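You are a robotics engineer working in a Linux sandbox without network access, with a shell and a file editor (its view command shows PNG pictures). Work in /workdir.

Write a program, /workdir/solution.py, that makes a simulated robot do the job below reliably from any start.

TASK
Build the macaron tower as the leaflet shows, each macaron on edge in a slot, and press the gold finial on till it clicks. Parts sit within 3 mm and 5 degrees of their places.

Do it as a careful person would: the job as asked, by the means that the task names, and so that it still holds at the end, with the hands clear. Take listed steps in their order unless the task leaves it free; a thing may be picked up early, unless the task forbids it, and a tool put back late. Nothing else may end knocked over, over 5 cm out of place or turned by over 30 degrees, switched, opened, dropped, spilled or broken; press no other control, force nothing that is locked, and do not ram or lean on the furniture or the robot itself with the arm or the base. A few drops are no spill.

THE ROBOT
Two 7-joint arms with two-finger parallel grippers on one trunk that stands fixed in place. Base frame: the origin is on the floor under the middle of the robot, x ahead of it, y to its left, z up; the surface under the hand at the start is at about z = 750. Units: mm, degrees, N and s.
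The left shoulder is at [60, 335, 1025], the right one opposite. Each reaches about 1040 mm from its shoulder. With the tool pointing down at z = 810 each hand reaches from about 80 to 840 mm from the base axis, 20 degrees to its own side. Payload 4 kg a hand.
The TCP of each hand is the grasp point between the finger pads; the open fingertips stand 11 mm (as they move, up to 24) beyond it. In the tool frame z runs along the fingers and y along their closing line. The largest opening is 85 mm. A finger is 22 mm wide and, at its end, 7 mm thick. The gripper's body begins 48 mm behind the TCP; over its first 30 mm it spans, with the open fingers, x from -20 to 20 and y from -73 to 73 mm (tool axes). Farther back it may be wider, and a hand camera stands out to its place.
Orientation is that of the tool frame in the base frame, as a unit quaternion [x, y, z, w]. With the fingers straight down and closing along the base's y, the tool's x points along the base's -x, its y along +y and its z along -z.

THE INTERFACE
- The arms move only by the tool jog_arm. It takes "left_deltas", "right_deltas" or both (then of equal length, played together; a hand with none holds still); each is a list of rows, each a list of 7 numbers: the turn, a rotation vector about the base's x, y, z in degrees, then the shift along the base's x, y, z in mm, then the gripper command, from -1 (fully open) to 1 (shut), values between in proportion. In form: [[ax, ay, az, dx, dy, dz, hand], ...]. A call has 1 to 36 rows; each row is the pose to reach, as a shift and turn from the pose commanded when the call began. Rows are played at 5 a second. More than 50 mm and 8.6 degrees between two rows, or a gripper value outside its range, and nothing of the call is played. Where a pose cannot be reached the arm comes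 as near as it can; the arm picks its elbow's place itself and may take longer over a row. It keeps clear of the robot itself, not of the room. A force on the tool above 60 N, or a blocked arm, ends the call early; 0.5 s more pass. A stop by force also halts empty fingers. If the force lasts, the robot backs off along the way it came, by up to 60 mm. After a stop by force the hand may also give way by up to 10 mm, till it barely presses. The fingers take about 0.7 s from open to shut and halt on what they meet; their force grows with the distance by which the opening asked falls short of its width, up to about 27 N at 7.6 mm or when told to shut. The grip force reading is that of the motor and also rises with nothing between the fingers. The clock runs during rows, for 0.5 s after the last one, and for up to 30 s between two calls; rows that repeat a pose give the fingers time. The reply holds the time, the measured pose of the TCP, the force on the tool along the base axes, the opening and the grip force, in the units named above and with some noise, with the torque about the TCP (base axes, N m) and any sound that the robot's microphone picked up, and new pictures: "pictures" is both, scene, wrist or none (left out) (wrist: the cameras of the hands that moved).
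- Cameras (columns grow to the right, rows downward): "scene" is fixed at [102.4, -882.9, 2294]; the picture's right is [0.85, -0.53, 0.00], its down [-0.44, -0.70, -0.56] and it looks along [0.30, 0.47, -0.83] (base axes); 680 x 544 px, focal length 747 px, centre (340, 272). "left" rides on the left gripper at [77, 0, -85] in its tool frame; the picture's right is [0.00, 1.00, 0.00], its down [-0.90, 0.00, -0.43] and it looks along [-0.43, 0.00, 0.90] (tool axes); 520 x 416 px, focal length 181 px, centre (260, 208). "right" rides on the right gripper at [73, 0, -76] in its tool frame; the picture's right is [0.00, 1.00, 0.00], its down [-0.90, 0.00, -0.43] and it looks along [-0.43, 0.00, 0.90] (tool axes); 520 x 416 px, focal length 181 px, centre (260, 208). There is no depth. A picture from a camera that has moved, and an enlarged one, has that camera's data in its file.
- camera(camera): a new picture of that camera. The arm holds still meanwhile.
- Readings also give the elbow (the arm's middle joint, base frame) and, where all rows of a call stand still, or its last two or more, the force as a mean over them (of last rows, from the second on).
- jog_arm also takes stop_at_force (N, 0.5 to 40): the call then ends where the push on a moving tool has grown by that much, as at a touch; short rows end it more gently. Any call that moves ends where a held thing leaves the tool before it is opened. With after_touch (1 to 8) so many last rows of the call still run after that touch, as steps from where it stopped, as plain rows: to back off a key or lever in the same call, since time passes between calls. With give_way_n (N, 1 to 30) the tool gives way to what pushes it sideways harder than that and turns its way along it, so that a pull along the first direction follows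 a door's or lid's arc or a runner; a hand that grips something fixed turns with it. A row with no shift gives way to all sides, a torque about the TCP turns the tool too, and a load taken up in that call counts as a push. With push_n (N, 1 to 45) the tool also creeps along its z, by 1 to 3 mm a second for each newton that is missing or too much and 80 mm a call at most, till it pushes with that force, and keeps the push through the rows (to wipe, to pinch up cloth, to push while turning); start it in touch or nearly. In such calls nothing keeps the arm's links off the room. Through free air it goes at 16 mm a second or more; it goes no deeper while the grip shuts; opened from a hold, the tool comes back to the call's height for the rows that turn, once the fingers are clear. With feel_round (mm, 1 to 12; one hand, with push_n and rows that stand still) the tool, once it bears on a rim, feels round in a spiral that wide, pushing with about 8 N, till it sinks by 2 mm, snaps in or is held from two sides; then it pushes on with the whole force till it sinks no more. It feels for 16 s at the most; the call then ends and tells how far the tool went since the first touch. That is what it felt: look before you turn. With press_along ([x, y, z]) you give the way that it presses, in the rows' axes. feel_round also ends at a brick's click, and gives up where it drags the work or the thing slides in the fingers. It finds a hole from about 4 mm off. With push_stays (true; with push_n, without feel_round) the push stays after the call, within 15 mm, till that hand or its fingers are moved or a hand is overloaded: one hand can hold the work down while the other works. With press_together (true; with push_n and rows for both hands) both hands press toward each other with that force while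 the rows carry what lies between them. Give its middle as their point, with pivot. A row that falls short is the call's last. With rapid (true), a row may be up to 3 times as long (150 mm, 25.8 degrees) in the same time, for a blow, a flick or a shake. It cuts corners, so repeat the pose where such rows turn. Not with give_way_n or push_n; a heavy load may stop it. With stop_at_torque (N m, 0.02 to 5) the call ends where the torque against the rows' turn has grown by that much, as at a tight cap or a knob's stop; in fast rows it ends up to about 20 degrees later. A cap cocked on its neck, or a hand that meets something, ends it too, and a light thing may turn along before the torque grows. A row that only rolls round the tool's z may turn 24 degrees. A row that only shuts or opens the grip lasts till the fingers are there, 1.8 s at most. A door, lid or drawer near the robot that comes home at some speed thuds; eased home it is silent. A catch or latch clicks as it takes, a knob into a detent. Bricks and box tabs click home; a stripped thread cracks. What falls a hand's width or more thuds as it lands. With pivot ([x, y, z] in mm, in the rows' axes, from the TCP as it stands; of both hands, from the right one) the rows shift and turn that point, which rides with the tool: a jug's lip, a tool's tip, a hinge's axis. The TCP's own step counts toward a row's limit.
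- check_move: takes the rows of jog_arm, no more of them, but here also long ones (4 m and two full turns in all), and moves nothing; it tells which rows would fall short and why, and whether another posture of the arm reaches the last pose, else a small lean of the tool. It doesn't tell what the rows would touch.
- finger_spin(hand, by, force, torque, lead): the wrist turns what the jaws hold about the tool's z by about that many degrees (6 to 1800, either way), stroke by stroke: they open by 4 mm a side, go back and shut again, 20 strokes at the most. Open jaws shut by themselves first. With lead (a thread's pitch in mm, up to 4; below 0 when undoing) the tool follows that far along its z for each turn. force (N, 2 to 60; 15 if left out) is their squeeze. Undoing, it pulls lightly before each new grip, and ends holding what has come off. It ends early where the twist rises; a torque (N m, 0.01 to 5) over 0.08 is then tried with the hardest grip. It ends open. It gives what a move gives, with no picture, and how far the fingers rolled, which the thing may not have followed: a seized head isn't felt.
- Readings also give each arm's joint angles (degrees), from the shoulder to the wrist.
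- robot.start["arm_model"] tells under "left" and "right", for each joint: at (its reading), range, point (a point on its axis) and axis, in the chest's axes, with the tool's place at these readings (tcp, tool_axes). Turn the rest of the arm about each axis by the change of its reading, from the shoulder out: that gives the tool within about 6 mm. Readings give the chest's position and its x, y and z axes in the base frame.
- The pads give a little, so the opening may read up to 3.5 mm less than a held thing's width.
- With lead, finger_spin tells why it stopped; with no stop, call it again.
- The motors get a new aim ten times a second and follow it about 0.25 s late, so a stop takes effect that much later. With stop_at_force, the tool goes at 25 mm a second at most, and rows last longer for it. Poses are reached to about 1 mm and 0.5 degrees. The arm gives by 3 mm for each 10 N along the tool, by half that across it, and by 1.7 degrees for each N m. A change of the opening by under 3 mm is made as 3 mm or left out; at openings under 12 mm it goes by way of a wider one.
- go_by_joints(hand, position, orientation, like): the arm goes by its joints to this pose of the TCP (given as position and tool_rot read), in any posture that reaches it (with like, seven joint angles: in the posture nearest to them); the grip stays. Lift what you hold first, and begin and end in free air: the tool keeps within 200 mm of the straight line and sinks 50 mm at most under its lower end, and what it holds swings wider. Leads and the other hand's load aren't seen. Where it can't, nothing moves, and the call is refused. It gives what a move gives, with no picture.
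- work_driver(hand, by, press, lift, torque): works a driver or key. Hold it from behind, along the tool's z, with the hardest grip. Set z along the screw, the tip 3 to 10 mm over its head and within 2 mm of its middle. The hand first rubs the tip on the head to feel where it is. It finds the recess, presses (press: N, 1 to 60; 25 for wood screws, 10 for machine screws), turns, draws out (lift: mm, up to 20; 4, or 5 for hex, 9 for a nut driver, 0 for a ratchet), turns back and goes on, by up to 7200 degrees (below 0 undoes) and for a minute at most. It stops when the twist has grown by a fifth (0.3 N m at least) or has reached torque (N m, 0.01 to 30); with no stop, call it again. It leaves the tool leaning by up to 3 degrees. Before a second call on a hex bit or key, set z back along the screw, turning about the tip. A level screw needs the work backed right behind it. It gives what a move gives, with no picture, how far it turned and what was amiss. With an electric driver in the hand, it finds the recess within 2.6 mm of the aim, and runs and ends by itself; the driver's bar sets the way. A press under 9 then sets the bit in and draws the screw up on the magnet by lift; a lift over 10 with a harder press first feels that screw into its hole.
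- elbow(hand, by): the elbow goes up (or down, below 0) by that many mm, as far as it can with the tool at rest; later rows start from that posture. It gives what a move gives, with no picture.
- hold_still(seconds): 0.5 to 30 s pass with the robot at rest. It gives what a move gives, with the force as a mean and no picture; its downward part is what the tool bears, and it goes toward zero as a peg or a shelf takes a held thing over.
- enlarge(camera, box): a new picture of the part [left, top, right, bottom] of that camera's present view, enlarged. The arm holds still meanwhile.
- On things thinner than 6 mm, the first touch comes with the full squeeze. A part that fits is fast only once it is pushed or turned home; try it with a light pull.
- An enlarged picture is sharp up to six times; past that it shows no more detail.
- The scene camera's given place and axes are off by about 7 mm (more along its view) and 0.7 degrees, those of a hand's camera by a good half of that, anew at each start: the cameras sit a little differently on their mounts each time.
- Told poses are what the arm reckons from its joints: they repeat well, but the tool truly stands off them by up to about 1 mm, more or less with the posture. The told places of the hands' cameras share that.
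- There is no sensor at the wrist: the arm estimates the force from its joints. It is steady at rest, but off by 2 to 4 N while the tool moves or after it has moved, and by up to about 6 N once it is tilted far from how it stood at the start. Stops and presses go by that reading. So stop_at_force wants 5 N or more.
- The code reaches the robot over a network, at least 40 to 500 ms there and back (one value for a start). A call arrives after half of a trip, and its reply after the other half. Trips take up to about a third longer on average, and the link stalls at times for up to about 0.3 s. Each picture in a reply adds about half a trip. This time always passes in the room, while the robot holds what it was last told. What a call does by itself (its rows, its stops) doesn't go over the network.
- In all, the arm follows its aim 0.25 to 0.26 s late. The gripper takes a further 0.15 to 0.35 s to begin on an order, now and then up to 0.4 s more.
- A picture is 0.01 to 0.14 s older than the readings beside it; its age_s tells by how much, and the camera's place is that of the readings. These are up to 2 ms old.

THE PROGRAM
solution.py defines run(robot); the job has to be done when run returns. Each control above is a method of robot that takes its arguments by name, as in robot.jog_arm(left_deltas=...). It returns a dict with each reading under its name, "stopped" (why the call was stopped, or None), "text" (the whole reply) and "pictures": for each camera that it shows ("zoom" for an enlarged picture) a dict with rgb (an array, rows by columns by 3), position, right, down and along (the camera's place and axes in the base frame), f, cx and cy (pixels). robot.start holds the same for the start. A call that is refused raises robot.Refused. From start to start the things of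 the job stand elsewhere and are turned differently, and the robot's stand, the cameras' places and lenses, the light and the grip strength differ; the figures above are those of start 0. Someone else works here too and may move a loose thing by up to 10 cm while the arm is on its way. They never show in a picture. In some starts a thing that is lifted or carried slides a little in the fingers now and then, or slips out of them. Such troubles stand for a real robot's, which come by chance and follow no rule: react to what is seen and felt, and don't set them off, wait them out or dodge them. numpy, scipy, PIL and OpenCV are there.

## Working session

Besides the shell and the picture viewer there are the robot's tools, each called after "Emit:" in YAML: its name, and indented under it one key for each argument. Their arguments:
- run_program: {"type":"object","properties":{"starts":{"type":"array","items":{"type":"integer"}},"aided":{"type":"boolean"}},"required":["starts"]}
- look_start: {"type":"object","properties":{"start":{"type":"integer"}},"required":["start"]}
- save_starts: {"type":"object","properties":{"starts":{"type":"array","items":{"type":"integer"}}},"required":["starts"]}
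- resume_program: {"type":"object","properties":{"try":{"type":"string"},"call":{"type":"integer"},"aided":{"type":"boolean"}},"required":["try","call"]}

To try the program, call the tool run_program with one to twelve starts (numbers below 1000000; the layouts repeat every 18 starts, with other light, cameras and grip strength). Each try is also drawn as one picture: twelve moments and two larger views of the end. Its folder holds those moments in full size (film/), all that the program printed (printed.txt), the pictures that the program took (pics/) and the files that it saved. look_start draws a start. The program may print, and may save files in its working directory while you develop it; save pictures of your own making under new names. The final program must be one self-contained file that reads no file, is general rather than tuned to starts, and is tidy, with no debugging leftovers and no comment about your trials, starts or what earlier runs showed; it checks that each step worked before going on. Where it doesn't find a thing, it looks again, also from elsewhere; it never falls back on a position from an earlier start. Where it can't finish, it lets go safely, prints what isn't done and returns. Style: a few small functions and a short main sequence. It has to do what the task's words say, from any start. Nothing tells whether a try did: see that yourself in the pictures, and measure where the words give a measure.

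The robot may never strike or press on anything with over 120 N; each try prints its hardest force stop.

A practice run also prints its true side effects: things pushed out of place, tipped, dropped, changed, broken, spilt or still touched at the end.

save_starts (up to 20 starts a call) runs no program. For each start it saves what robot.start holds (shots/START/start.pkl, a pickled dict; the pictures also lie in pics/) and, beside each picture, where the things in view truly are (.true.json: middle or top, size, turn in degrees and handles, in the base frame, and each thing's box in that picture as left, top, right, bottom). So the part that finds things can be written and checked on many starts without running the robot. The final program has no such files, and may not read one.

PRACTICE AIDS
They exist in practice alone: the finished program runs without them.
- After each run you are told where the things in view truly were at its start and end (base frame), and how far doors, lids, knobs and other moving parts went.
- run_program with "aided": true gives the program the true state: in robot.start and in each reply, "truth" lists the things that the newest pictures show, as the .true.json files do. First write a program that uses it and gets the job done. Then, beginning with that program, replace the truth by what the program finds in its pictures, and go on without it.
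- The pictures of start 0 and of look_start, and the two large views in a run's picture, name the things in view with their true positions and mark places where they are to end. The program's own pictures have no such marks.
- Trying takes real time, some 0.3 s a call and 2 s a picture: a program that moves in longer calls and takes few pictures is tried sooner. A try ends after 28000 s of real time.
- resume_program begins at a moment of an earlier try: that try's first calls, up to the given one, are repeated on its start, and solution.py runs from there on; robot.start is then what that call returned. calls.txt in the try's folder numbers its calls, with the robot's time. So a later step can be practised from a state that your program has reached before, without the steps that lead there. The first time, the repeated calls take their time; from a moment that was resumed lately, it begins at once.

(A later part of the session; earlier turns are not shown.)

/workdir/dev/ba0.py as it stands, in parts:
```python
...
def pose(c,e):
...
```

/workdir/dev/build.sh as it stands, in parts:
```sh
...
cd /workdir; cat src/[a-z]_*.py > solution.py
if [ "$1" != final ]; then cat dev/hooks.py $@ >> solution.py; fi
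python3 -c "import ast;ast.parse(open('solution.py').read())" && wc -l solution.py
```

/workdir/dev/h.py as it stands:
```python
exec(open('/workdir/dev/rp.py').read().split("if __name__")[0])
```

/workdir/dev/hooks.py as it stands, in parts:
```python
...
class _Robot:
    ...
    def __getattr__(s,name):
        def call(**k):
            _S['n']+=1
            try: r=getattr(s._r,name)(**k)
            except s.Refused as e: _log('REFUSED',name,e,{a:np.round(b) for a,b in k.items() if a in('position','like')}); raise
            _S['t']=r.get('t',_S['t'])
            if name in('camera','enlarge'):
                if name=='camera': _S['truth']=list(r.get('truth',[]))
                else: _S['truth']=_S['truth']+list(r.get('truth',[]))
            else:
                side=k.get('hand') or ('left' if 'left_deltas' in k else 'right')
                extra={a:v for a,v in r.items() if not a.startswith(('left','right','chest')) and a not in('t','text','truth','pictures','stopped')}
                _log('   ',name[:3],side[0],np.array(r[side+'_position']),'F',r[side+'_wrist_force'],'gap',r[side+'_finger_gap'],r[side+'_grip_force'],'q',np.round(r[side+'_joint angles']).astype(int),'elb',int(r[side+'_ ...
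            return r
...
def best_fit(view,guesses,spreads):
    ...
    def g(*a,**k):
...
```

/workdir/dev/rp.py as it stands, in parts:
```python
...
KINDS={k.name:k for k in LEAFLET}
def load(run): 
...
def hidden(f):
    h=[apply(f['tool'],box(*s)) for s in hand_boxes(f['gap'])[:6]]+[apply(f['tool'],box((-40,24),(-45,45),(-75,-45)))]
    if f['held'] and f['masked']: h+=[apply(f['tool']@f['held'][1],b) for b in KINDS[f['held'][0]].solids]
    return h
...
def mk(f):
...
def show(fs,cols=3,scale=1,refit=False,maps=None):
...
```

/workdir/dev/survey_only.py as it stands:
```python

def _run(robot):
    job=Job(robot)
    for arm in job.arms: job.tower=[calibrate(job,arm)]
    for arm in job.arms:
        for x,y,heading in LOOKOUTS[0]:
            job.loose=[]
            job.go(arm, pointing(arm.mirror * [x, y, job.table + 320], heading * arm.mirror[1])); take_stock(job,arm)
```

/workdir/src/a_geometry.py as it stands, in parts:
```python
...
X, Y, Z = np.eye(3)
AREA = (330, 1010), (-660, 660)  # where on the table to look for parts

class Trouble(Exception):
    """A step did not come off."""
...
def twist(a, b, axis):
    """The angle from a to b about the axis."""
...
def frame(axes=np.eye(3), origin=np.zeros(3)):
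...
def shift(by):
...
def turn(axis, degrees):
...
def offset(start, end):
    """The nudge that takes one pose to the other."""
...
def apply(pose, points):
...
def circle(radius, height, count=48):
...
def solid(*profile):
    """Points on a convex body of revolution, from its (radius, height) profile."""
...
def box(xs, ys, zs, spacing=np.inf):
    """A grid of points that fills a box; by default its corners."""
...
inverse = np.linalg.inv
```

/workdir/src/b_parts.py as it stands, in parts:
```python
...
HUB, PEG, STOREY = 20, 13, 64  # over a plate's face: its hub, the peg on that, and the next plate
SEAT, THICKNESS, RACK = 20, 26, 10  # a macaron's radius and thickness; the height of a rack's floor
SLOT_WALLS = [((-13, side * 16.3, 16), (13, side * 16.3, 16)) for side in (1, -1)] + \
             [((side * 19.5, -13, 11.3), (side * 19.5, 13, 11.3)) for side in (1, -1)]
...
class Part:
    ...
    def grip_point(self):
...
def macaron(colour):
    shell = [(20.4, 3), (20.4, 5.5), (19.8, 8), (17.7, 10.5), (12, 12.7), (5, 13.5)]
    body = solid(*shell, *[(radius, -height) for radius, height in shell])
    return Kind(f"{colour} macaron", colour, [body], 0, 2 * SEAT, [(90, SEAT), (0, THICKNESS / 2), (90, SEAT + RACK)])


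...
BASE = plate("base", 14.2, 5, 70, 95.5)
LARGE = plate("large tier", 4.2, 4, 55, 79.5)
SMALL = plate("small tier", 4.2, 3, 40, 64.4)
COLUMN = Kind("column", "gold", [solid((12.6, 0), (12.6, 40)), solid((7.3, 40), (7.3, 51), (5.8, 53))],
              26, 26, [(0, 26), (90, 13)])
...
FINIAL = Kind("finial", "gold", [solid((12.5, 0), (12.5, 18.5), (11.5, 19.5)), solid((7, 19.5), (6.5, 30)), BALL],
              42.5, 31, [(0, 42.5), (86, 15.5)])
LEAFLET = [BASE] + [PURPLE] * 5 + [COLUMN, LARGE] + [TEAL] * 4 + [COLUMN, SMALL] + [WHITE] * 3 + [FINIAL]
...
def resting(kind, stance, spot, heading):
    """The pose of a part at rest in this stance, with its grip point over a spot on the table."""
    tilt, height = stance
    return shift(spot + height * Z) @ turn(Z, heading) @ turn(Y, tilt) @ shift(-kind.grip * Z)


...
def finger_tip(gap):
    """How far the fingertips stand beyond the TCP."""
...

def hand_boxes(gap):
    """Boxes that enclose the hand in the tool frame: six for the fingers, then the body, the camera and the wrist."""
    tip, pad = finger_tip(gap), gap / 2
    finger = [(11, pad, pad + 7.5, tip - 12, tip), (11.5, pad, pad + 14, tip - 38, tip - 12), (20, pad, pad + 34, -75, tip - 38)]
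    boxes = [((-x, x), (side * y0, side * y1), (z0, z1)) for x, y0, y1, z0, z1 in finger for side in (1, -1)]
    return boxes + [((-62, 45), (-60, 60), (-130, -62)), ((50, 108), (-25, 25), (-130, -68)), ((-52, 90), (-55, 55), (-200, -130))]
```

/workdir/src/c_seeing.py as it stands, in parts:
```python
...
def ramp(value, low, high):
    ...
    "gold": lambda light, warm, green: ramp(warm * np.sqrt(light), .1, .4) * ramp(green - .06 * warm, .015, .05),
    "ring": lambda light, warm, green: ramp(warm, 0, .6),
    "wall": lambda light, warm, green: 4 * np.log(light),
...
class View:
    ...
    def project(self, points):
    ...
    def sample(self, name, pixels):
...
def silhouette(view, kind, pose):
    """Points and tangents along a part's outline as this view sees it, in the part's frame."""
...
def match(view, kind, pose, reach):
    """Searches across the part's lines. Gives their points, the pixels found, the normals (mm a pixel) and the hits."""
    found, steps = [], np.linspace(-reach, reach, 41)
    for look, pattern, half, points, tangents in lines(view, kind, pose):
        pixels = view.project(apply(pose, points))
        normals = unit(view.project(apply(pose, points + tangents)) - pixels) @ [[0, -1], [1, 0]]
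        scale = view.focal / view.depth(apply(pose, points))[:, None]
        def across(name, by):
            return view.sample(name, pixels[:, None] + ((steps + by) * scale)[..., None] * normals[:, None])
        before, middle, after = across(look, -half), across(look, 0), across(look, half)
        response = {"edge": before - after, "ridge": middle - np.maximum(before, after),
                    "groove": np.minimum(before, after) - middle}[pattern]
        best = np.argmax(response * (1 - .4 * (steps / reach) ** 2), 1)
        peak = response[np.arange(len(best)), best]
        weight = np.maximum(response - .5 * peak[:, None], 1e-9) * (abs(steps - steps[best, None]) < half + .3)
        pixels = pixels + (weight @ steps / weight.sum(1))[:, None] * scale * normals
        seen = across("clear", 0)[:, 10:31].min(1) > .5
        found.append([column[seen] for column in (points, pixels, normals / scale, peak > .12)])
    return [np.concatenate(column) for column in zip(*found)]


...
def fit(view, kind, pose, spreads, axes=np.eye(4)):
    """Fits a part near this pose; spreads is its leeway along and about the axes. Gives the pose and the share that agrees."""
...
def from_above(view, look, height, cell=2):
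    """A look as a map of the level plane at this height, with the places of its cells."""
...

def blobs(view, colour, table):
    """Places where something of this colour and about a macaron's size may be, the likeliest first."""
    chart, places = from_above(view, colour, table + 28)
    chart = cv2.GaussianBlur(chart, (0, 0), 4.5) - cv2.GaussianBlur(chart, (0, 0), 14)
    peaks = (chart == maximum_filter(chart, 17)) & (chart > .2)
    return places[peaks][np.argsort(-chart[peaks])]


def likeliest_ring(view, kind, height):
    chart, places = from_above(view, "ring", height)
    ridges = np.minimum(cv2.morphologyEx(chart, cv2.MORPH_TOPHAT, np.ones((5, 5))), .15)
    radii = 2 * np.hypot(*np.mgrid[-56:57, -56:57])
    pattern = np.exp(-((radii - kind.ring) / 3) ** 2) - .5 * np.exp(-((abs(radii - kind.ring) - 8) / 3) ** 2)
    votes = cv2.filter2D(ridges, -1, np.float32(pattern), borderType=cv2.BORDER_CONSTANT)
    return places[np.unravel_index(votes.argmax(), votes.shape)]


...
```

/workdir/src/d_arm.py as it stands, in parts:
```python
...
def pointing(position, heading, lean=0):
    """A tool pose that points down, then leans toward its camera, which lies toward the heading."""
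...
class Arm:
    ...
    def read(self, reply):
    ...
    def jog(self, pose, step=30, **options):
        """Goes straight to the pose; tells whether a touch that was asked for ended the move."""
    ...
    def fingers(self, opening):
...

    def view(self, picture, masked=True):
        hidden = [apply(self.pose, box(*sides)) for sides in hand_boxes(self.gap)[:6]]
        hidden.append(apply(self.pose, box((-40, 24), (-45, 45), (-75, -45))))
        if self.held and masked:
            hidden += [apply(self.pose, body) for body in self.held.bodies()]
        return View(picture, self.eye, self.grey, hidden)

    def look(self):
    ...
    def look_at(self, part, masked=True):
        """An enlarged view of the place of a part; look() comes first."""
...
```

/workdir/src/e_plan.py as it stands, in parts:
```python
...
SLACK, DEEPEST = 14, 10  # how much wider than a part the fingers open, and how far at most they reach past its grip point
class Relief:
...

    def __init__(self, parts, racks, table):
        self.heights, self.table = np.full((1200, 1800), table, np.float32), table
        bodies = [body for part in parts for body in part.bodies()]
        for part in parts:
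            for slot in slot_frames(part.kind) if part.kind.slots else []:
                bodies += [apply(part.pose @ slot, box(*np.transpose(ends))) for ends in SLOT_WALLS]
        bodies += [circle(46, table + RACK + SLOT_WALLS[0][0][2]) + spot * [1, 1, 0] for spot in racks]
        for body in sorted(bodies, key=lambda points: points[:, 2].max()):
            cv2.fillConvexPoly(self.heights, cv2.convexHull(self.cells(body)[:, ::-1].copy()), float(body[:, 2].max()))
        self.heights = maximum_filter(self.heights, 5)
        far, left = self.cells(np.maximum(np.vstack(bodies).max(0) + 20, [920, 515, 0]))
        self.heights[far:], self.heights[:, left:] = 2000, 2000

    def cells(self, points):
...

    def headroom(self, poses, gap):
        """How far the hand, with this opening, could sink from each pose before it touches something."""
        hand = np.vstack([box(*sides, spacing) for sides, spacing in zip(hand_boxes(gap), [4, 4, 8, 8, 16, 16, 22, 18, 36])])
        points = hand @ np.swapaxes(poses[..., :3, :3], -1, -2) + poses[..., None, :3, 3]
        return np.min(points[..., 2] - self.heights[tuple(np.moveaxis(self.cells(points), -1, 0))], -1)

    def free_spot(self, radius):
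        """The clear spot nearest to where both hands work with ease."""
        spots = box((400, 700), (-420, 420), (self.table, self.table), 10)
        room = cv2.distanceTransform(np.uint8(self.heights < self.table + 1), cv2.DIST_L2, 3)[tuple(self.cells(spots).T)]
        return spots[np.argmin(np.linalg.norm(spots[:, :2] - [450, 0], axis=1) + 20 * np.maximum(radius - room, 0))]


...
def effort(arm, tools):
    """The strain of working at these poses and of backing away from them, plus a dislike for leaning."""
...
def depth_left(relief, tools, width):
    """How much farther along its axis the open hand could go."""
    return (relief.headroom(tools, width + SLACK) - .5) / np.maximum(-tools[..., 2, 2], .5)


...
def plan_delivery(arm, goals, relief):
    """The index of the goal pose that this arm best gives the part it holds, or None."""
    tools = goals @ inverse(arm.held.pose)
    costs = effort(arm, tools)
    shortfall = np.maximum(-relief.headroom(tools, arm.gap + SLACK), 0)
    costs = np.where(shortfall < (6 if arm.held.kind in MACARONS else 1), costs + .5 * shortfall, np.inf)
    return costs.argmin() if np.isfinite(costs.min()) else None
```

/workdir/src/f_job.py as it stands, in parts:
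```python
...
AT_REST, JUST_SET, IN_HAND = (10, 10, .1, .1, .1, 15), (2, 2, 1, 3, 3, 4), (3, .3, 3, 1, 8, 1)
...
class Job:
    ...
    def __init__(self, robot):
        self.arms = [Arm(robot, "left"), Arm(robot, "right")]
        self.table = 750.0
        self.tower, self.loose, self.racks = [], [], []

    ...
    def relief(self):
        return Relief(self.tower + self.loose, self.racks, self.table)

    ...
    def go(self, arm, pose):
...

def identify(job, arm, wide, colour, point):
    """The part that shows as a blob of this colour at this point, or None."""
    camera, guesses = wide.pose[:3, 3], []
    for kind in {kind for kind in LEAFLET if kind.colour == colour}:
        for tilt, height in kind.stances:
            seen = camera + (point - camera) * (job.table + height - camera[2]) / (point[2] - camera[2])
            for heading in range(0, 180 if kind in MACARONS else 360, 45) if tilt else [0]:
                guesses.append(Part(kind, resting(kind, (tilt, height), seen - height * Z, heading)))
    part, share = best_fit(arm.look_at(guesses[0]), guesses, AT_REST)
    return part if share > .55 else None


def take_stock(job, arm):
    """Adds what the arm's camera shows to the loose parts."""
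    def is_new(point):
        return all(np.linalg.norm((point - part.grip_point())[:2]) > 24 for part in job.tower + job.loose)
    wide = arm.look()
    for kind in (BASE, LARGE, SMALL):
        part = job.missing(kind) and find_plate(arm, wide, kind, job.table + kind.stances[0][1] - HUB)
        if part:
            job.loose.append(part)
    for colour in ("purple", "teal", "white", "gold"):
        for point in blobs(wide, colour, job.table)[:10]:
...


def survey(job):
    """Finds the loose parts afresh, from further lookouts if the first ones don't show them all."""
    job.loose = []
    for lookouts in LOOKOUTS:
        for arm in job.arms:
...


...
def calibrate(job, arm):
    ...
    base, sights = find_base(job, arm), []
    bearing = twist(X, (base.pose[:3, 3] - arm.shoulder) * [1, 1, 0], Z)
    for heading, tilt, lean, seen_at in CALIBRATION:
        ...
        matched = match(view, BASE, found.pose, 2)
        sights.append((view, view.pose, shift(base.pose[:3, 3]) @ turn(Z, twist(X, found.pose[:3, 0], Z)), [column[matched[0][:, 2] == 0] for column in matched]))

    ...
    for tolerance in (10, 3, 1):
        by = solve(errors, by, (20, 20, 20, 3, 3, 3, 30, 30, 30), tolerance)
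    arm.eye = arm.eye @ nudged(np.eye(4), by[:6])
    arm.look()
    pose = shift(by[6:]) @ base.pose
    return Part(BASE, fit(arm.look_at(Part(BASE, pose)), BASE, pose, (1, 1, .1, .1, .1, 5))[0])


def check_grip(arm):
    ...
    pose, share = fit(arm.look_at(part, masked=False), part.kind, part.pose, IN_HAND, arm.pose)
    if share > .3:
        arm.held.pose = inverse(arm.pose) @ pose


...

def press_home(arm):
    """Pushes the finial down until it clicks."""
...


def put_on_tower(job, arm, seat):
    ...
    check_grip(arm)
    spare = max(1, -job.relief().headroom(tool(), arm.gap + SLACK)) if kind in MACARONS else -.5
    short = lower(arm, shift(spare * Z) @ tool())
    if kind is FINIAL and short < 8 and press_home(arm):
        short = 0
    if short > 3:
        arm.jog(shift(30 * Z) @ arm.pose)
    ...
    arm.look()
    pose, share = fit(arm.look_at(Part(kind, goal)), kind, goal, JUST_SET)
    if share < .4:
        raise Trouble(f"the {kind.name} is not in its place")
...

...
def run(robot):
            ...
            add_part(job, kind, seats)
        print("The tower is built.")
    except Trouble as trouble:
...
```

```bash
cd /workdir && python3 - <<'E'
def sub(fn,a,b):
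    s=open(fn).read(); assert a in s,(fn,a); open(fn,'w').write(s.replace(a,b,1))
sub('src/c_seeing.py','''        found.append([column[seen] for column in (points, pixels, normals / scale, peak > .12)])''','''        hits = peak > (.3 if pattern == "edge" else .12)
        found.append([column[seen] for column in (points, pixels, normals / scale, hits)])''')
E
cat > dev/q.py <<'E'
exec(open('/workdir/dev/h.py').read())
import collections
R=collections.defaultdict(list)
for s in (1,2,3,4,5,6,7,9):
    F=load(f'011_start{s}')
    for f in F:
        if f['who']!='see' or f['n']<76: continue
        k=KINDS[f['kind']]
        if k.slots or f['share']<.35: continue
        v,rgb=mk(f); T,sh=fit(v,k,f['pose'],(10,10,.1,.1,.1,15))
        R[k.name].append((sh,f['share'],s,f['n']))
for kk in sorted(R):
    a=np.array(sorted(R[kk])); print(kk,len(a),' '.join(f'{x[0]:.2f}({x[1]:.2f})' for x in a if .3<x[0]<.66))
sel=[(1,133),(1,110),(5,152),(3,97)]
show([f for s,n in sel for f in load(f'011_start{s}') if f['n']==n and f['who']=='see'],4,scale=.75,maps=True)
E
python3 dev/q.py 2>&1 | cut -c1-1200
```

```text
column 34 0.31(0.36) 0.44(0.54) 0.53(0.53) 0.58(0.60) 0.60(0.69) 0.61(0.61) 0.61(0.62) 0.62(0.70) 0.62(0.65) 0.62(0.72)
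finial 15 
purple macaron 80 0.58(0.60) 0.62(0.62) 0.62(0.68) 0.62(0.66) 0.63(0.64) 0.64(0.65) 0.64(0.65) 0.64(0.68)
teal macaron 64 0.59(0.71) 0.61(0.67) 0.62(0.72) 0.64(0.74) 0.64(0.75) 0.64(0.79) 0.64(0.66) 0.65(0.65) 0.65(0.67)
white macaron 117 0.30(0.39) 0.30(0.42) 0.31(0.39) 0.31(0.35) 0.31(0.35) 0.32(0.39) 0.32(0.40) 0.33(0.44) 0.33(0.45) 0.34(0.49) 0.34(0.35) 0.34(0.39) 0.35(0.42) 0.35(0.35) 0.36(0.38) 0.36(0.48) 0.36(0.38) 0.36(0.38) 0.37(0.42) 0.39(0.36) 0.40(0.40) 0.40(0.41) 0.41(0.40) 0.41(0.49) 0.42(0.47) 0.42(0.45) 0.42(0.45) 0.43(0.41) 0.43(0.44) 0.44(0.47) 0.44(0.45) 0.48(0.54) 0.48(0.49) 0.49(0.51) 0.49(0.62) 0.50(0.47) 0.55(0.62) 0.59(0.59) 0.59(0.70) 0.60(0.63) 0.60(0.61) 0.61(0.65) 0.61(0.61) 0.62(0.71) 0.62(0.64) 0.63(0.64) 0.63(0.65) 0.64(0.68) 0.64(0.68) 0.65(0.65)
```

View /workdir/tmp/a.png

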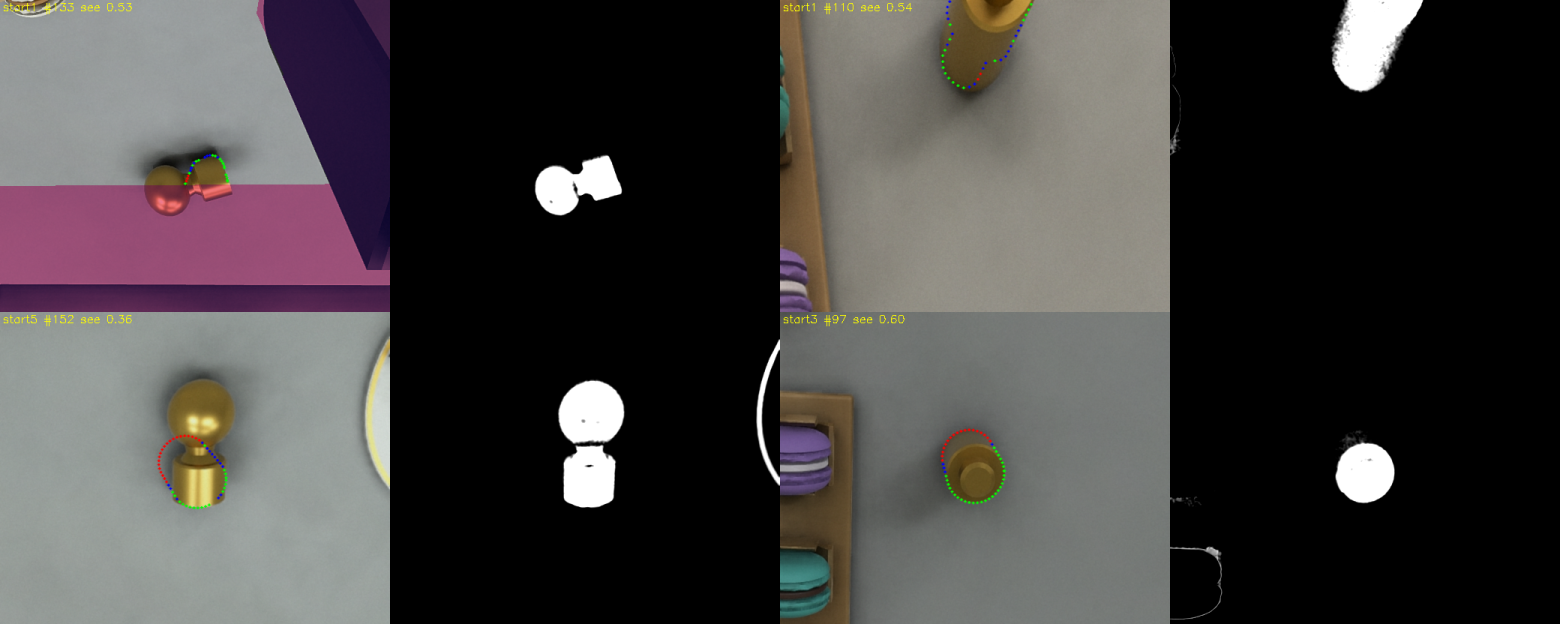

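```bash
cd /workdir && cat > dev/ed.py <<'E'
def sub(fn,a,b):
    fn='/workdir/'+fn
    s=open(fn).read(); assert s.count(a)==1,(fn,s.count(a),a); open(fn,'w').write(s.replace(a,b,1))
def fun(fn,name,new):
    """replace a top-level def/class"""
    import re
    fn='/workdir/'+fn; s=open(fn).read()
    m=re.search(r'^(def|class) '+name+r'\b.*?(?=^\S|\Z)',s,re.S|re.M); assert m,name
    new=new.strip('\n'); open(fn,'w').write(s[:m.start()]+(new+'\n\n\n' if new else '')+s[m.end():])
E
python3 - <<'E'
exec(open('dev/ed.py').read())
sub('src/c_seeing.py','''        hits = peak > (.3 if pattern == "edge" else .12)
        found.append([column[seen] for column in (points, pixels, normals / scale, hits)])''','''        found.append([column[seen] for column in (points, pixels, normals / scale, peak > .12)])''')
E
cat > dev/q.py <<'E'
exec(open('/workdir/dev/h.py').read())
F=load('010_start0'); g=[f for f in F if f['n'] in (397,404,408)]
P=[f for f in F if f['n']==390][0]; v,_=mk(P); T0=P['pose'].copy(); T0[2,3]=751.2; T0,s=fit(v,COLUMN,T0,(10,10,.1,.1,.1,15))
H=inverse(g[0]['tool'])@g[0]['guess']; H=H@inverse(P['pose'])@T0
print(T0[:3,3],s)
for r in (12.4,12.6,12.8,13):
  COLUMN.solids=[solid((r, 0), (r, 40)), solid((7.3, 40), (7.3, 51), (5.8, 53))]
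  for f in g:
    v,_=mk(f); T=f['tool']@H; out=[]
    for it in range(3):
        T,s=fit(v,COLUMN,T,(3,.3,3,1,8,1),f['tool']); 
        if it!=1: out.append(offset(H@shift(26*Z),inverse(f['tool'])@T@shift(26*Z))[[0,2,4]])
    print(r,f['n'],*out,round(s,2))
E
python3 dev/q.py 2>&1 | cut -c1-200
```

```text
[ 520.52 -397.65  751.2 ] 0.6851851851851852
12.4 397 [-1.1   0.89  1.3 ] [-2.43  2.52  2.76] 0.77
12.4 404 [-1.31  0.92  1.2 ] [-2.86  2.81  2.93] 0.65
12.4 408 [-0.92  0.45  1.5 ] [-1.95  1.65  2.57] 0.82
12.6 397 [-1.13  0.78  0.9 ] [-2.8   2.9   2.71] 0.75
12.6 404 [-1.32  0.77  0.82] [-3.14  3.07  2.74] 0.67
12.6 408 [-0.94  0.27  1.05] [-2.23  1.9   2.38] 0.75
12.8 397 [-1.32  0.94  0.66] [-3.2   3.32  2.73] 0.71
12.8 404 [-1.48  0.88  0.59] [-3.63  3.6   2.88] 0.62
12.8 408 [-1.12  0.42  0.84] [-2.43  2.05  2.23] 0.76
13 397 [-1.6   1.23  0.57] [-3.67  3.81  2.8 ] 0.73
13 404 [-1.6   0.96  0.36] [-3.91  3.84  2.67] 0.62
13 408 [-1.43  0.78  0.67] [-2.96  2.6   2.32] 0.71
```

```bash
cd /workdir && python3 - <<'E'
exec(open('dev/ed.py').read())
sub('src/a_geometry.py','AREA = (330','TABLE = 750.0\nAREA = (330')
sub('src/b_parts.py','solid((12.6, 0), (12.6, 40))','solid((12.4, 0), (12.4, 40))')
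sub('src/b_parts.py','[(90, SEAT), (0, THICKNESS / 2), (90, SEAT + RACK)])','[(90, SEAT), (0, THICKNESS / 2)])')
sub('src/b_parts.py','''return shift(spot + height * Z) @ turn''','''return shift(np.r_[spot[:2], TABLE + height]) @ turn''')
sub('src/c_seeing.py','''    "ring": lambda''','''    "wood": lambda light, warm, green: ramp(warm, .2, .4) * ramp(-abs(green - .03), -.11, -.05),
    "ring": lambda''')
sub('src/c_seeing.py','def blobs(view, colour, table):','def blobs(view, colour):')
sub('src/c_seeing.py','table + 28','TABLE + 28')
sub('src/c_seeing.py','def likeliest_ring(','''def find_racks(view):
    """The outlines of the wooden racks, or of as much of them as is in view."""
    chart, places = from_above(view, "wood", TABLE + RACK)
    contours, _ = cv2.findContours(np.uint8(chart > .5), cv2.RETR_EXTERNAL, cv2.CHAIN_APPROX_SIMPLE)
    hulls = [cv2.convexHull(contour)[:, 0] for contour in contours]
    return [places[hull[:, 1], hull[:, 0]] for hull in hulls if cv2.contourArea(hull) > 1200]


def stands_out(view, part):
    """Whether the part is in full view and its colour ends at its outline."""
    outline = view.project(apply(part.pose, silhouette(view, part.kind, part.pose)[0]))
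    inside, outside = (view.sample(part.kind.colour, outline + by * (outline - outline.mean(0))) for by in (-.4, .3))
    return view.sample("clear", outline).mean() > .9 and np.mean(inside - outside) > .4


def likeliest_ring(''')
sub('src/d_arm.py','''    def view(self, picture, masked=True):
        hidden = [apply(self.pose, box(*sides)) for sides in hand_boxes(self.gap)[:6]]
''','''    def view(self, picture, masked=True):
        hidden = [apply(self.pose, box(*sides)) for sides in hand_boxes(self.gap)[:6]]
''')
sub('src/e_plan.py','''    def __init__(self, parts, racks, table):
        self.heights, self.table = np.full((1200, 1800), table, np.float32), table
        bodies = [body for part in parts for body in part.bodies()]
''','''    def __init__(self, parts, racks):
        self.heights = np.full((1200, 1800), TABLE, np.float32)
        bodies = [body for part in parts for body in part.bodies()]
        far, left = self.cells(np.maximum(np.vstack(bodies).max(0) + 20, [920, 515, 0]))
''')
sub('src/e_plan.py','''        bodies += [circle(46, table + RACK + SLOT_WALLS[0][0][2]) + spot * [1, 1, 0] for spot in racks]
''','''        bodies += [outline + WALL * Z for outline in racks]
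''')
sub('src/e_plan.py','''        far, left = self.cells(np.maximum(np.vstack(bodies).max(0) + 20, [920, 515, 0]))
        self.heights[far:]''','''        self.heights[far:]''')
sub('src/e_plan.py','''    def headroom(self, poses, gap):
        """How far the hand, with this opening, could sink from each pose before it touches something."""
        hand = np.vstack([box(*sides, spacing) for sides, spacing in zip(hand_boxes(gap), [4, 4, 8, 8, 16, 16, 22, 18, 36])])
''','''    def headroom(self, poses, width):
        """How far the hand, opening from this width, could sink from each pose before it touches something."""
        boxes = zip(hand_boxes(width + SLACK, finger_tip(width)), [4, 4, 8, 8, 16, 16, 22, 18, 36])
        hand = np.vstack([box(*sides, spacing) for sides, spacing in boxes])
''')
sub('src/e_plan.py','(self.table, self.table), 10)','(TABLE, TABLE), 10)')
sub('src/e_plan.py','self.heights < self.table + 1','self.heights < TABLE + 1')
sub('src/e_plan.py','(relief.headroom(tools, width + SLACK) - .5)','(relief.headroom(tools, width) - 1.5)')
sub('src/e_plan.py','np.maximum(-relief.headroom(tools, arm.gap + SLACK), 0)','np.maximum(-relief.headroom(tools, arm.gap), 0)')
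sub('src/b_parts.py','''def hand_boxes(gap):''','''def hand_boxes(gap, tip):''')
sub('src/b_parts.py','''    tip, pad = finger_tip(gap), gap / 2
''','''    pad = gap / 2
''')
sub('src/d_arm.py','hand_boxes(self.gap)[:6]','hand_boxes(self.gap, finger_tip(self.gap))[:6]')
sub('dev/rp.py',"hand_boxes(f['gap'])","hand_boxes(f['gap'],finger_tip(f['gap']))")
sub('src/b_parts.py','''SEAT, THICKNESS, RACK = 20, 26, 10  # a macaron's radius and thickness; the height of a rack's floor
SLOT_WALLS = [((-13, side * 16.3, 16), (13, side * 16.3, 16)) for side in (1, -1)] + \\''','''SEAT, THICKNESS = 20, 26  # a macaron's radius and thickness
RACK, WALL = 10, 16  # the height of a rack's floor, and of a slot's side walls
SLOT_WALLS = [((-13, side * 16.3, WALL), (13, side * 16.3, WALL)) for side in (1, -1)] + \\''')
s=open('src/f_job.py').read()
s=s.replace('        self.table = 750.0\n','').replace('self.racks, self.table)','self.racks)').replace('self.table','TABLE').replace('job.table','TABLE')
open('src/f_job.py','w').write(s)
fun('src/f_job.py','identify','''
def identify(job, arm, wide, colour, point):
    """The part that shows as a blob of this colour at this point, or None."""
    camera, guesses = wide.pose[:3, 3], []
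    in_rack = any(cv2.pointPolygonTest(np.float32(outline[:, :2]), tuple(point[:2]), True) > -15 for outline in job.racks)
    for kind in {kind for kind in LEAFLET if kind.colour == colour}:
        for tilt, height in [(90, RACK + SEAT)] if in_rack and kind in MACARONS else kind.stances:
            spot = camera + (point - camera) * (TABLE + height - camera[2]) / (point[2] - camera[2])
            for heading in range(0, 180 if kind in MACARONS else 360, 45) if tilt else [0]:
                guesses.append(Part(kind, resting(kind, (tilt, height), spot, heading)))
    view = arm.look_at(guesses[0])
    part, share = best_fit(view, guesses, AT_REST)
    return part if share > .5 and stands_out(view, part) else None
''')
sub('src/f_job.py','''    wide = arm.look()
    for kind in (BASE, LARGE, SMALL):''','''    wide = arm.look()
    job.racks += find_racks(wide)
    for kind in (LARGE, SMALL):''')
sub('src/f_job.py','blobs(wide, colour, TABLE)','blobs(wide, colour)')
sub('src/f_job.py','''    job.racks += [part.grip_point() for part in job.loose if part.kind in MACARONS and part.pose[2, 3] > TABLE + SEAT + RACK / 2]
''','')
sub('src/f_job.py','''    job.loose = []
    for lookouts''','''    job.loose, job.racks = [], []
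    for lookouts''')
sub('src/f_job.py','''shift(base.pose[:3, 3]) @ turn(Z, twist(X, found''','''shift(middle) @ turn(Z, twist(X, found''')
sub('src/f_job.py','''    bearing = twist(X, (base.pose[:3, 3] - arm.shoulder)''','''    middle = resting(BASE, BASE.stances[0], base.pose[:3, 3], 0)[:3, 3]
    bearing = twist(X, (middle - arm.shoulder)''')
sub('src/f_job.py','shift(base.pose[:3, 3] * [1, 1, 0] + (TABLE + 14) * Z) @','shift(middle) @')
sub('src/f_job.py','BASE, TABLE + 14, 20)','BASE, middle[2], 20)')
sub('src/f_job.py','(20, 20, 20, 3, 3, 3, 30, 30, 30)','(20, 20, 20, 3, 3, 3, 30, 30, .01)')
sub('src/f_job.py','pose = shift(by[6:]) @ base.pose','pose = frame(base.pose[:3, :3], middle + by[6:])')
sub('src/f_job.py','''    if share > .3:
        arm.held.pose''','''    slide = offset(part.pose @ shift(part.kind.grip * Z), pose @ shift(part.kind.grip * Z))
    if share > .3 and np.linalg.norm(slide) > (2.5 if part.kind is COLUMN else 0):
        arm.held.pose''')
fun('src/f_job.py','press_home','''
def press_home(job, arm):
    """Presses the finial down with the shut fingers until it clicks."""
    top = job.tower[-1].grip_point() + (FINIAL.width / 2 + finger_tip(0)) * Z
    tool = min((pointing(top, heading) for heading in range(-90, 91, 15)), key=lambda pose: effort(arm, pose))
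    job.go(arm, shift(40 * Z) @ tool)
    arm.fingers(0)
    arm.jog(shift(10 * Z) @ tool, stop_at_force=9)
    arm.jog(shift(-12 * Z) @ tool, step=.7, stop_at_force=36)
    clicked = "click" in arm.reply["text"]
    arm.jog(shift(40 * Z) @ tool)
    return clicked
''')
sub('src/f_job.py','''-job.relief().headroom(tool(), arm.gap + SLACK))''','''1 - job.relief().headroom(tool(), arm.gap))''')
sub('src/f_job.py','''    if kind is FINIAL and short < 8 and press_home(arm):
        short = 0
    if short > 3:''','''    if short > (9 if kind is FINIAL else 3):''')
sub('src/f_job.py','''kind, goal, JUST_SET)
''','''kind, goal, (2, 2, 1, .1, .1, 4) if kind.slots else JUST_SET)
''')
sub('src/f_job.py','''        print("The tower is built.")''','''        if not press_home(job, min(job.arms, key=lambda arm: np.linalg.norm(arm.pose[:3, 3] - job.tower[-1].grip_point()))):
            raise Trouble("the finial did not click")
        print("The tower is built.")''')
sub('dev/hooks.py',"r['stopped'] or '',extra or '')","r['stopped'] or '',extra or '',[l for l in r['text'].split('\\n') if any(w in l for w in('click','thud','sound','crack'))] or '')")
s=open('dev/survey_only.py').read().replace('job.table','TABLE'); open('dev/survey_only.py','w').write(s)
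E
dev/build.sh; grep -n "table\b" src/*.py | grep -v '"""' | grep -v '#' | cut -c1-160
```

```text
957 solution.py
src/f_job.py:231:def put_on_table(job, arm):
src/f_job.py:307:            put_on_table(job, plan.arm)
src/f_job.py:330:            put_on_table(job, arm)
```

Emit:
run_program:
  starts: [0,1,2,3]
  aided: true

```text
start 0: the program ran to its end; ended at 1461 s after 830 calls; force stops 0; side effects: none; picture: runs/012_start0/film.png
truly, at the start (base frame, mm): tower base middle [640.0, -13.0, 773.0], turned -80.0 degrees; tower column middle [435.0, 233.0, 776.0], turned -134.0 degrees; large tier middle [768.0, 252.0, 768.0], turned -90.0 degrees; tower column middle [521.0, -397.0, 776.0], turned -154.0 degrees; small tier middle [753.0, -338.0, 768.0], turned -76.0 degrees; purple macaron middle [559.0, 274.0, 780.0], turned 3.0 degrees; purple macaron middle [483.0, -258.0, 780.0], turned 11.0 degrees; purple macaron middle [639.0, 162.0, 780.0], turned 3.0 degrees; purple macaron middle [545.0, -187.0, 780.0], turned 11.0 degrees; purple macaron middle [565.0, 158.0, 780.0], turned 3.0 degrees; teal macaron middle [556.0, -244.0, 780.0], turned 11.0 degrees; teal macaron middle [562.0, 216.0, 780.0], turned 3.0 degrees; teal macaron middle [633.0, 278.0, 780.0], turned 3.0 degrees; teal macaron middle [494.0, -315.0, 780.0], turned 11.0 degrees; white macaron middle [473.0, -201.0, 780.0], turned 11.0 degrees; white macaron middle [636.0, 220.0, 780.0], turned 3.0 degrees
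truly, at the end (base frame, mm): tower base middle [640.0, -13.0, 773.0], turned -80.0 degrees; large tier middle [640.0, -13.0, 842.0], turned -80.0 degrees; small tier middle [640.0, -12.0, 906.0], turned -77.0 degrees; purple macaron middle [704.0, -45.0, 784.0], turned -27.0 degrees; purple macaron middle [571.0, -25.0, 784.0], turned 9.0 degrees; purple macaron middle [629.0, -83.0, 784.0], turned 81.0 degrees; purple macaron middle [606.0, 49.0, 784.0], turned -62.0 degrees; teal macaron middle [650.0, -65.0, 848.0], turned 100.0 degrees; teal macaron middle [588.0, -22.0, 848.0], turned 10.0 degrees; teal macaron middle [630.0, 39.0, 848.0], turned -80.0 degrees; white macaron middle [603.0, -22.0, 912.0], turned 14.0 degrees; white macaron middle [668.0, -40.0, 912.0], turned -47.0 degrees; white macaron middle [652.0, 27.0, 912.0], turned 73.0 degrees; tower finial middle [459.0, -10.0, 765.0], turned -115.0 degrees; macaron rack middle [520.0, -252.0, 763.0], turned -79.0 degrees; macaron rack middle [599.0, 218.0, 763.0], turned -87.0 degrees
Looking again: the fingers missed the finial.
Looking again: the finial did not go in.
Looking again: the right arm refused a move: it found no way there; nothing moved.
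Looking again: the right arm refused a move: it found no way there; nothing moved.
Looking again: the right arm refused a move: it found no way there; nothing moved.
Looking again: the right arm refused a move: it found no way there; nothing moved.
Stopped: the finial could not be set. Not done: finial

start 1: the program ran to its end; ended at 1143 s after 803 calls; force stops 0; side effects: none; picture: runs/012_start1/film.png
truly, at the start (base frame, mm): tower base middle [510.0, -61.0, 773.0], turned -98.0 degrees; tower column middle [471.0, 127.0, 776.0], turned -66.0 degrees; large tier middle [834.0, 288.0, 768.0], turned 123.0 degrees; tower column middle [409.0, -442.0, 776.0], turned 105.0 degrees; small tier middle [745.0, -240.0, 768.0], turned 100.0 degrees; purple macaron middle [551.0, 210.0, 780.0], turned 9.0 degrees; purple macaron middle [481.0, -307.0, 780.0], turned 20.0 degrees; purple macaron middle [641.0, 107.0, 780.0], turned 9.0 degrees; purple macaron middle [531.0, -227.0, 780.0], turned 20.0 degrees; purple macaron middle [568.0, 95.0, 780.0], turned 9.0 degrees; teal macaron middle [550.0, -281.0, 780.0], turned 20.0 degrees; teal macaron middle [560.0, 153.0, 780.0], turned 9.0 degrees; teal macaron middle [624.0, 221.0, 780.0], turned 9.0 degrees; teal macaron middle [501.0, -361.0, 780.0], turned 20.0 degrees; white macaron middle [461.0, -252.0, 780.0], turned 20.0 degrees; white macaron middle [633.0, 164.0, 780.0], turned 9.0 degrees
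truly, at the end (base frame, mm): tower base middle [510.0, -61.0, 773.0], turned -98.0 degrees; large tier middle [510.0, -60.0, 842.0], turned -10.0 degrees; small tier middle [510.0, -60.0, 906.0], turned 143.0 degrees; purple macaron middle [479.0, -125.0, 784.0], turned 64.0 degrees; purple macaron middle [497.0, 8.0, 784.0], turned -79.0 degrees; purple macaron middle [560.0, -108.0, 784.0], turned -44.0 degrees; purple macaron middle [439.0, -51.0, 784.0], turned -8.0 degrees; teal macaron middle [563.0, -69.0, 848.0], turned -9.0 degrees; teal macaron middle [455.0, -51.0, 848.0], turned -10.0 degrees; teal macaron middle [519.0, -7.0, 848.0], turned -100.0 degrees; teal macaron middle [501.0, -115.0, 848.0], turned 80.0 degrees; white macaron middle [469.0, -56.0, 912.0], turned -7.0 degrees; white macaron middle [526.0, -96.0, 912.0], turned -67.0 degrees; white macaron middle [534.0, -29.0, 912.0], turned 54.0 degrees; tower finial middle [411.0, 67.0, 765.0], turned -91.0 degrees; macaron rack middle [516.0, -294.0, 763.0], turned -70.0 degrees
Looking again: the finial did not go in.
Looking again: the right arm refused a move: it found no way there; nothing moved.
Looking again: the right arm refused a move: it found no way there; nothing moved.
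Looking again: the right arm refused a move: it found no way there; nothing moved.
Looking again: the right arm refused a move: it found no way there; nothing moved.
Looking again: the right arm refused a move: it found no way there; nothing moved.
Stopped: the finial could not be set. Not done: finial

start 2: the program ran to its end; ended at 1057 s after 846 calls; force stops 0; side effects: none; picture: runs/012_start2/film.png
truly, at the start (base frame, mm): tower base middle [690.0, 49.0, 773.0], turned -176.0 degrees; tower column middle [523.0, 388.0, 776.0], turned 75.0 degrees; large tier middle [833.0, 389.0, 768.0], turned 18.0 degrees; tower column middle [402.0, -264.0, 776.0], turned -7.0 degrees; small tier middle [854.0, -261.0, 768.0], turned 154.0 degrees; purple macaron middle [553.0, 318.0, 780.0], turned 0.0 degrees; purple macaron middle [557.0, -190.0, 780.0], turned -33.0 degrees; purple macaron middle [627.0, 202.0, 780.0], turned 0.0 degrees; purple macaron middle [650.0, -181.0, 780.0], turned -33.0 degrees; purple macaron middle [553.0, 202.0, 780.0], turned 0.0 degrees; teal macaron middle [619.0, -229.0, 780.0], turned -33.0 degrees; teal macaron middle [553.0, 260.0, 780.0], turned 0.0 degrees; teal macaron middle [627.0, 318.0, 780.0], turned 0.0 degrees; teal macaron middle [525.0, -238.0, 780.0], turned -33.0 degrees; white macaron middle [588.0, -141.0, 780.0], turned -33.0 degrees; white macaron middle [627.0, 260.0, 780.0], turned 0.0 degrees
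truly, at the end (base frame, mm): tower base middle [690.0, 49.0, 773.0], turned -176.0 degrees; large tier middle [690.0, 49.0, 842.0], turned -13.0 degrees; small tier middle [691.0, 49.0, 906.0], turned 147.0 degrees; purple macaron middle [654.0, -9.0, 784.0], turned 58.0 degrees; purple macaron middle [622.0, 66.0, 784.0], turned -14.0 degrees; purple macaron middle [685.0, 117.0, 784.0], turned -86.0 degrees; teal macaron middle [677.0, -5.0, 848.0], turned 77.0 degrees; teal macaron middle [742.0, 36.0, 848.0], turned -14.0 degrees; teal macaron middle [639.0, 61.0, 848.0], turned -13.0 degrees; teal macaron middle [704.0, 102.0, 848.0], turned 77.0 degrees; white macaron middle [650.0, 51.0, 912.0], turned 177.0 degrees; white macaron middle [710.0, 13.0, 912.0], turned 117.0 degrees; white macaron middle [712.0, 82.0, 912.0], turned 57.0 degrees; tower finial middle [691.0, 49.0, 942.0], turned -90.0 degrees; macaron rack middle [590.0, 260.0, 763.0], turned -90.0 degrees; macaron rack middle [588.0, -210.0, 763.0], turned -123.0 degrees
Looking again: the left arm refused a move: it found no way there; nothing moved.
Looking again: the right arm refused a move: it found no way there; nothing moved.
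Stopped: the finial did not click. Not done:

start 3: the program ran to its end; ended at 1365 s after 804 calls; force stops 0; side effects: none; picture: runs/012_start3/film.png
truly, at the start (base frame, mm): tower base middle [625.0, -61.0, 773.0], turned 93.0 degrees; tower column middle [508.0, 101.0, 776.0], turned 44.0 degrees; large tier middle [876.0, 292.0, 768.0], turned -11.0 degrees; tower column middle [502.0, -448.0, 776.0], turned -142.0 degrees; small tier middle [684.0, -271.0, 768.0], turned 75.0 degrees; purple macaron middle [598.0, 213.0, 780.0], turned -3.0 degrees; purple macaron middle [456.0, -290.0, 780.0], turned 4.0 degrees; purple macaron middle [667.0, 93.0, 780.0], turned -3.0 degrees; purple macaron middle [526.0, -227.0, 780.0], turned 4.0 degrees; purple macaron middle [593.0, 97.0, 780.0], turned -3.0 degrees; teal macaron middle [530.0, -285.0, 780.0], turned 4.0 degrees; teal macaron middle [595.0, 155.0, 780.0], turned -3.0 degrees; teal macaron middle [672.0, 209.0, 780.0], turned -3.0 degrees; teal macaron middle [461.0, -348.0, 780.0], turned 4.0 degrees; white macaron middle [452.0, -232.0, 780.0], turned 4.0 degrees; white macaron middle [669.0, 151.0, 780.0], turned -3.0 degrees
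truly, at the end (base frame, mm): tower base middle [625.0, -61.0, 773.0], turned 93.0 degrees; large tier middle [624.0, -61.0, 842.0], turned -123.0 degrees; small tier middle [624.0, -62.0, 906.0], turned 117.0 degrees; purple macaron middle [565.0, -23.0, 784.0], turned -31.0 degrees; purple macaron middle [571.0, -105.0, 784.0], turned 39.0 degrees; purple macaron middle [642.0, 5.0, 784.0], turned -105.0 degrees; purple macaron middle [649.0, -125.0, 784.0], turned -68.0 degrees; purple macaron middle [694.0, -57.0, 784.0], turned 4.0 degrees; teal macaron middle [595.0, -107.0, 848.0], turned 58.0 degrees; teal macaron middle [668.0, -91.0, 848.0], turned -33.0 degrees; teal macaron middle [580.0, -33.0, 848.0], turned -33.0 degrees; teal macaron middle [653.0, -17.0, 848.0], turned 57.0 degrees; white macaron middle [659.0, -44.0, 912.0], turned 25.0 degrees; white macaron middle [592.0, -41.0, 912.0], turned -33.0 degrees; white macaron middle [623.0, -101.0, 912.0], turned 87.0 degrees; tower finial middle [455.0, 7.0, 765.0], turned -7.0 degrees
Looking again: the finial did not go in.
Looking again: the right arm refused a move: it found no way there; nothing moved.
Looking again: the right arm refused a move: it found no way there; nothing moved.
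Looking again: the right arm refused a move: it found no way there; nothing moved.
Looking again: the right arm refused a move: it found no way there; nothing moved.
Looking again: the right arm refused a move: it found no way there; nothing moved.
Stopped: the finial could not be set. Not done: finial
```

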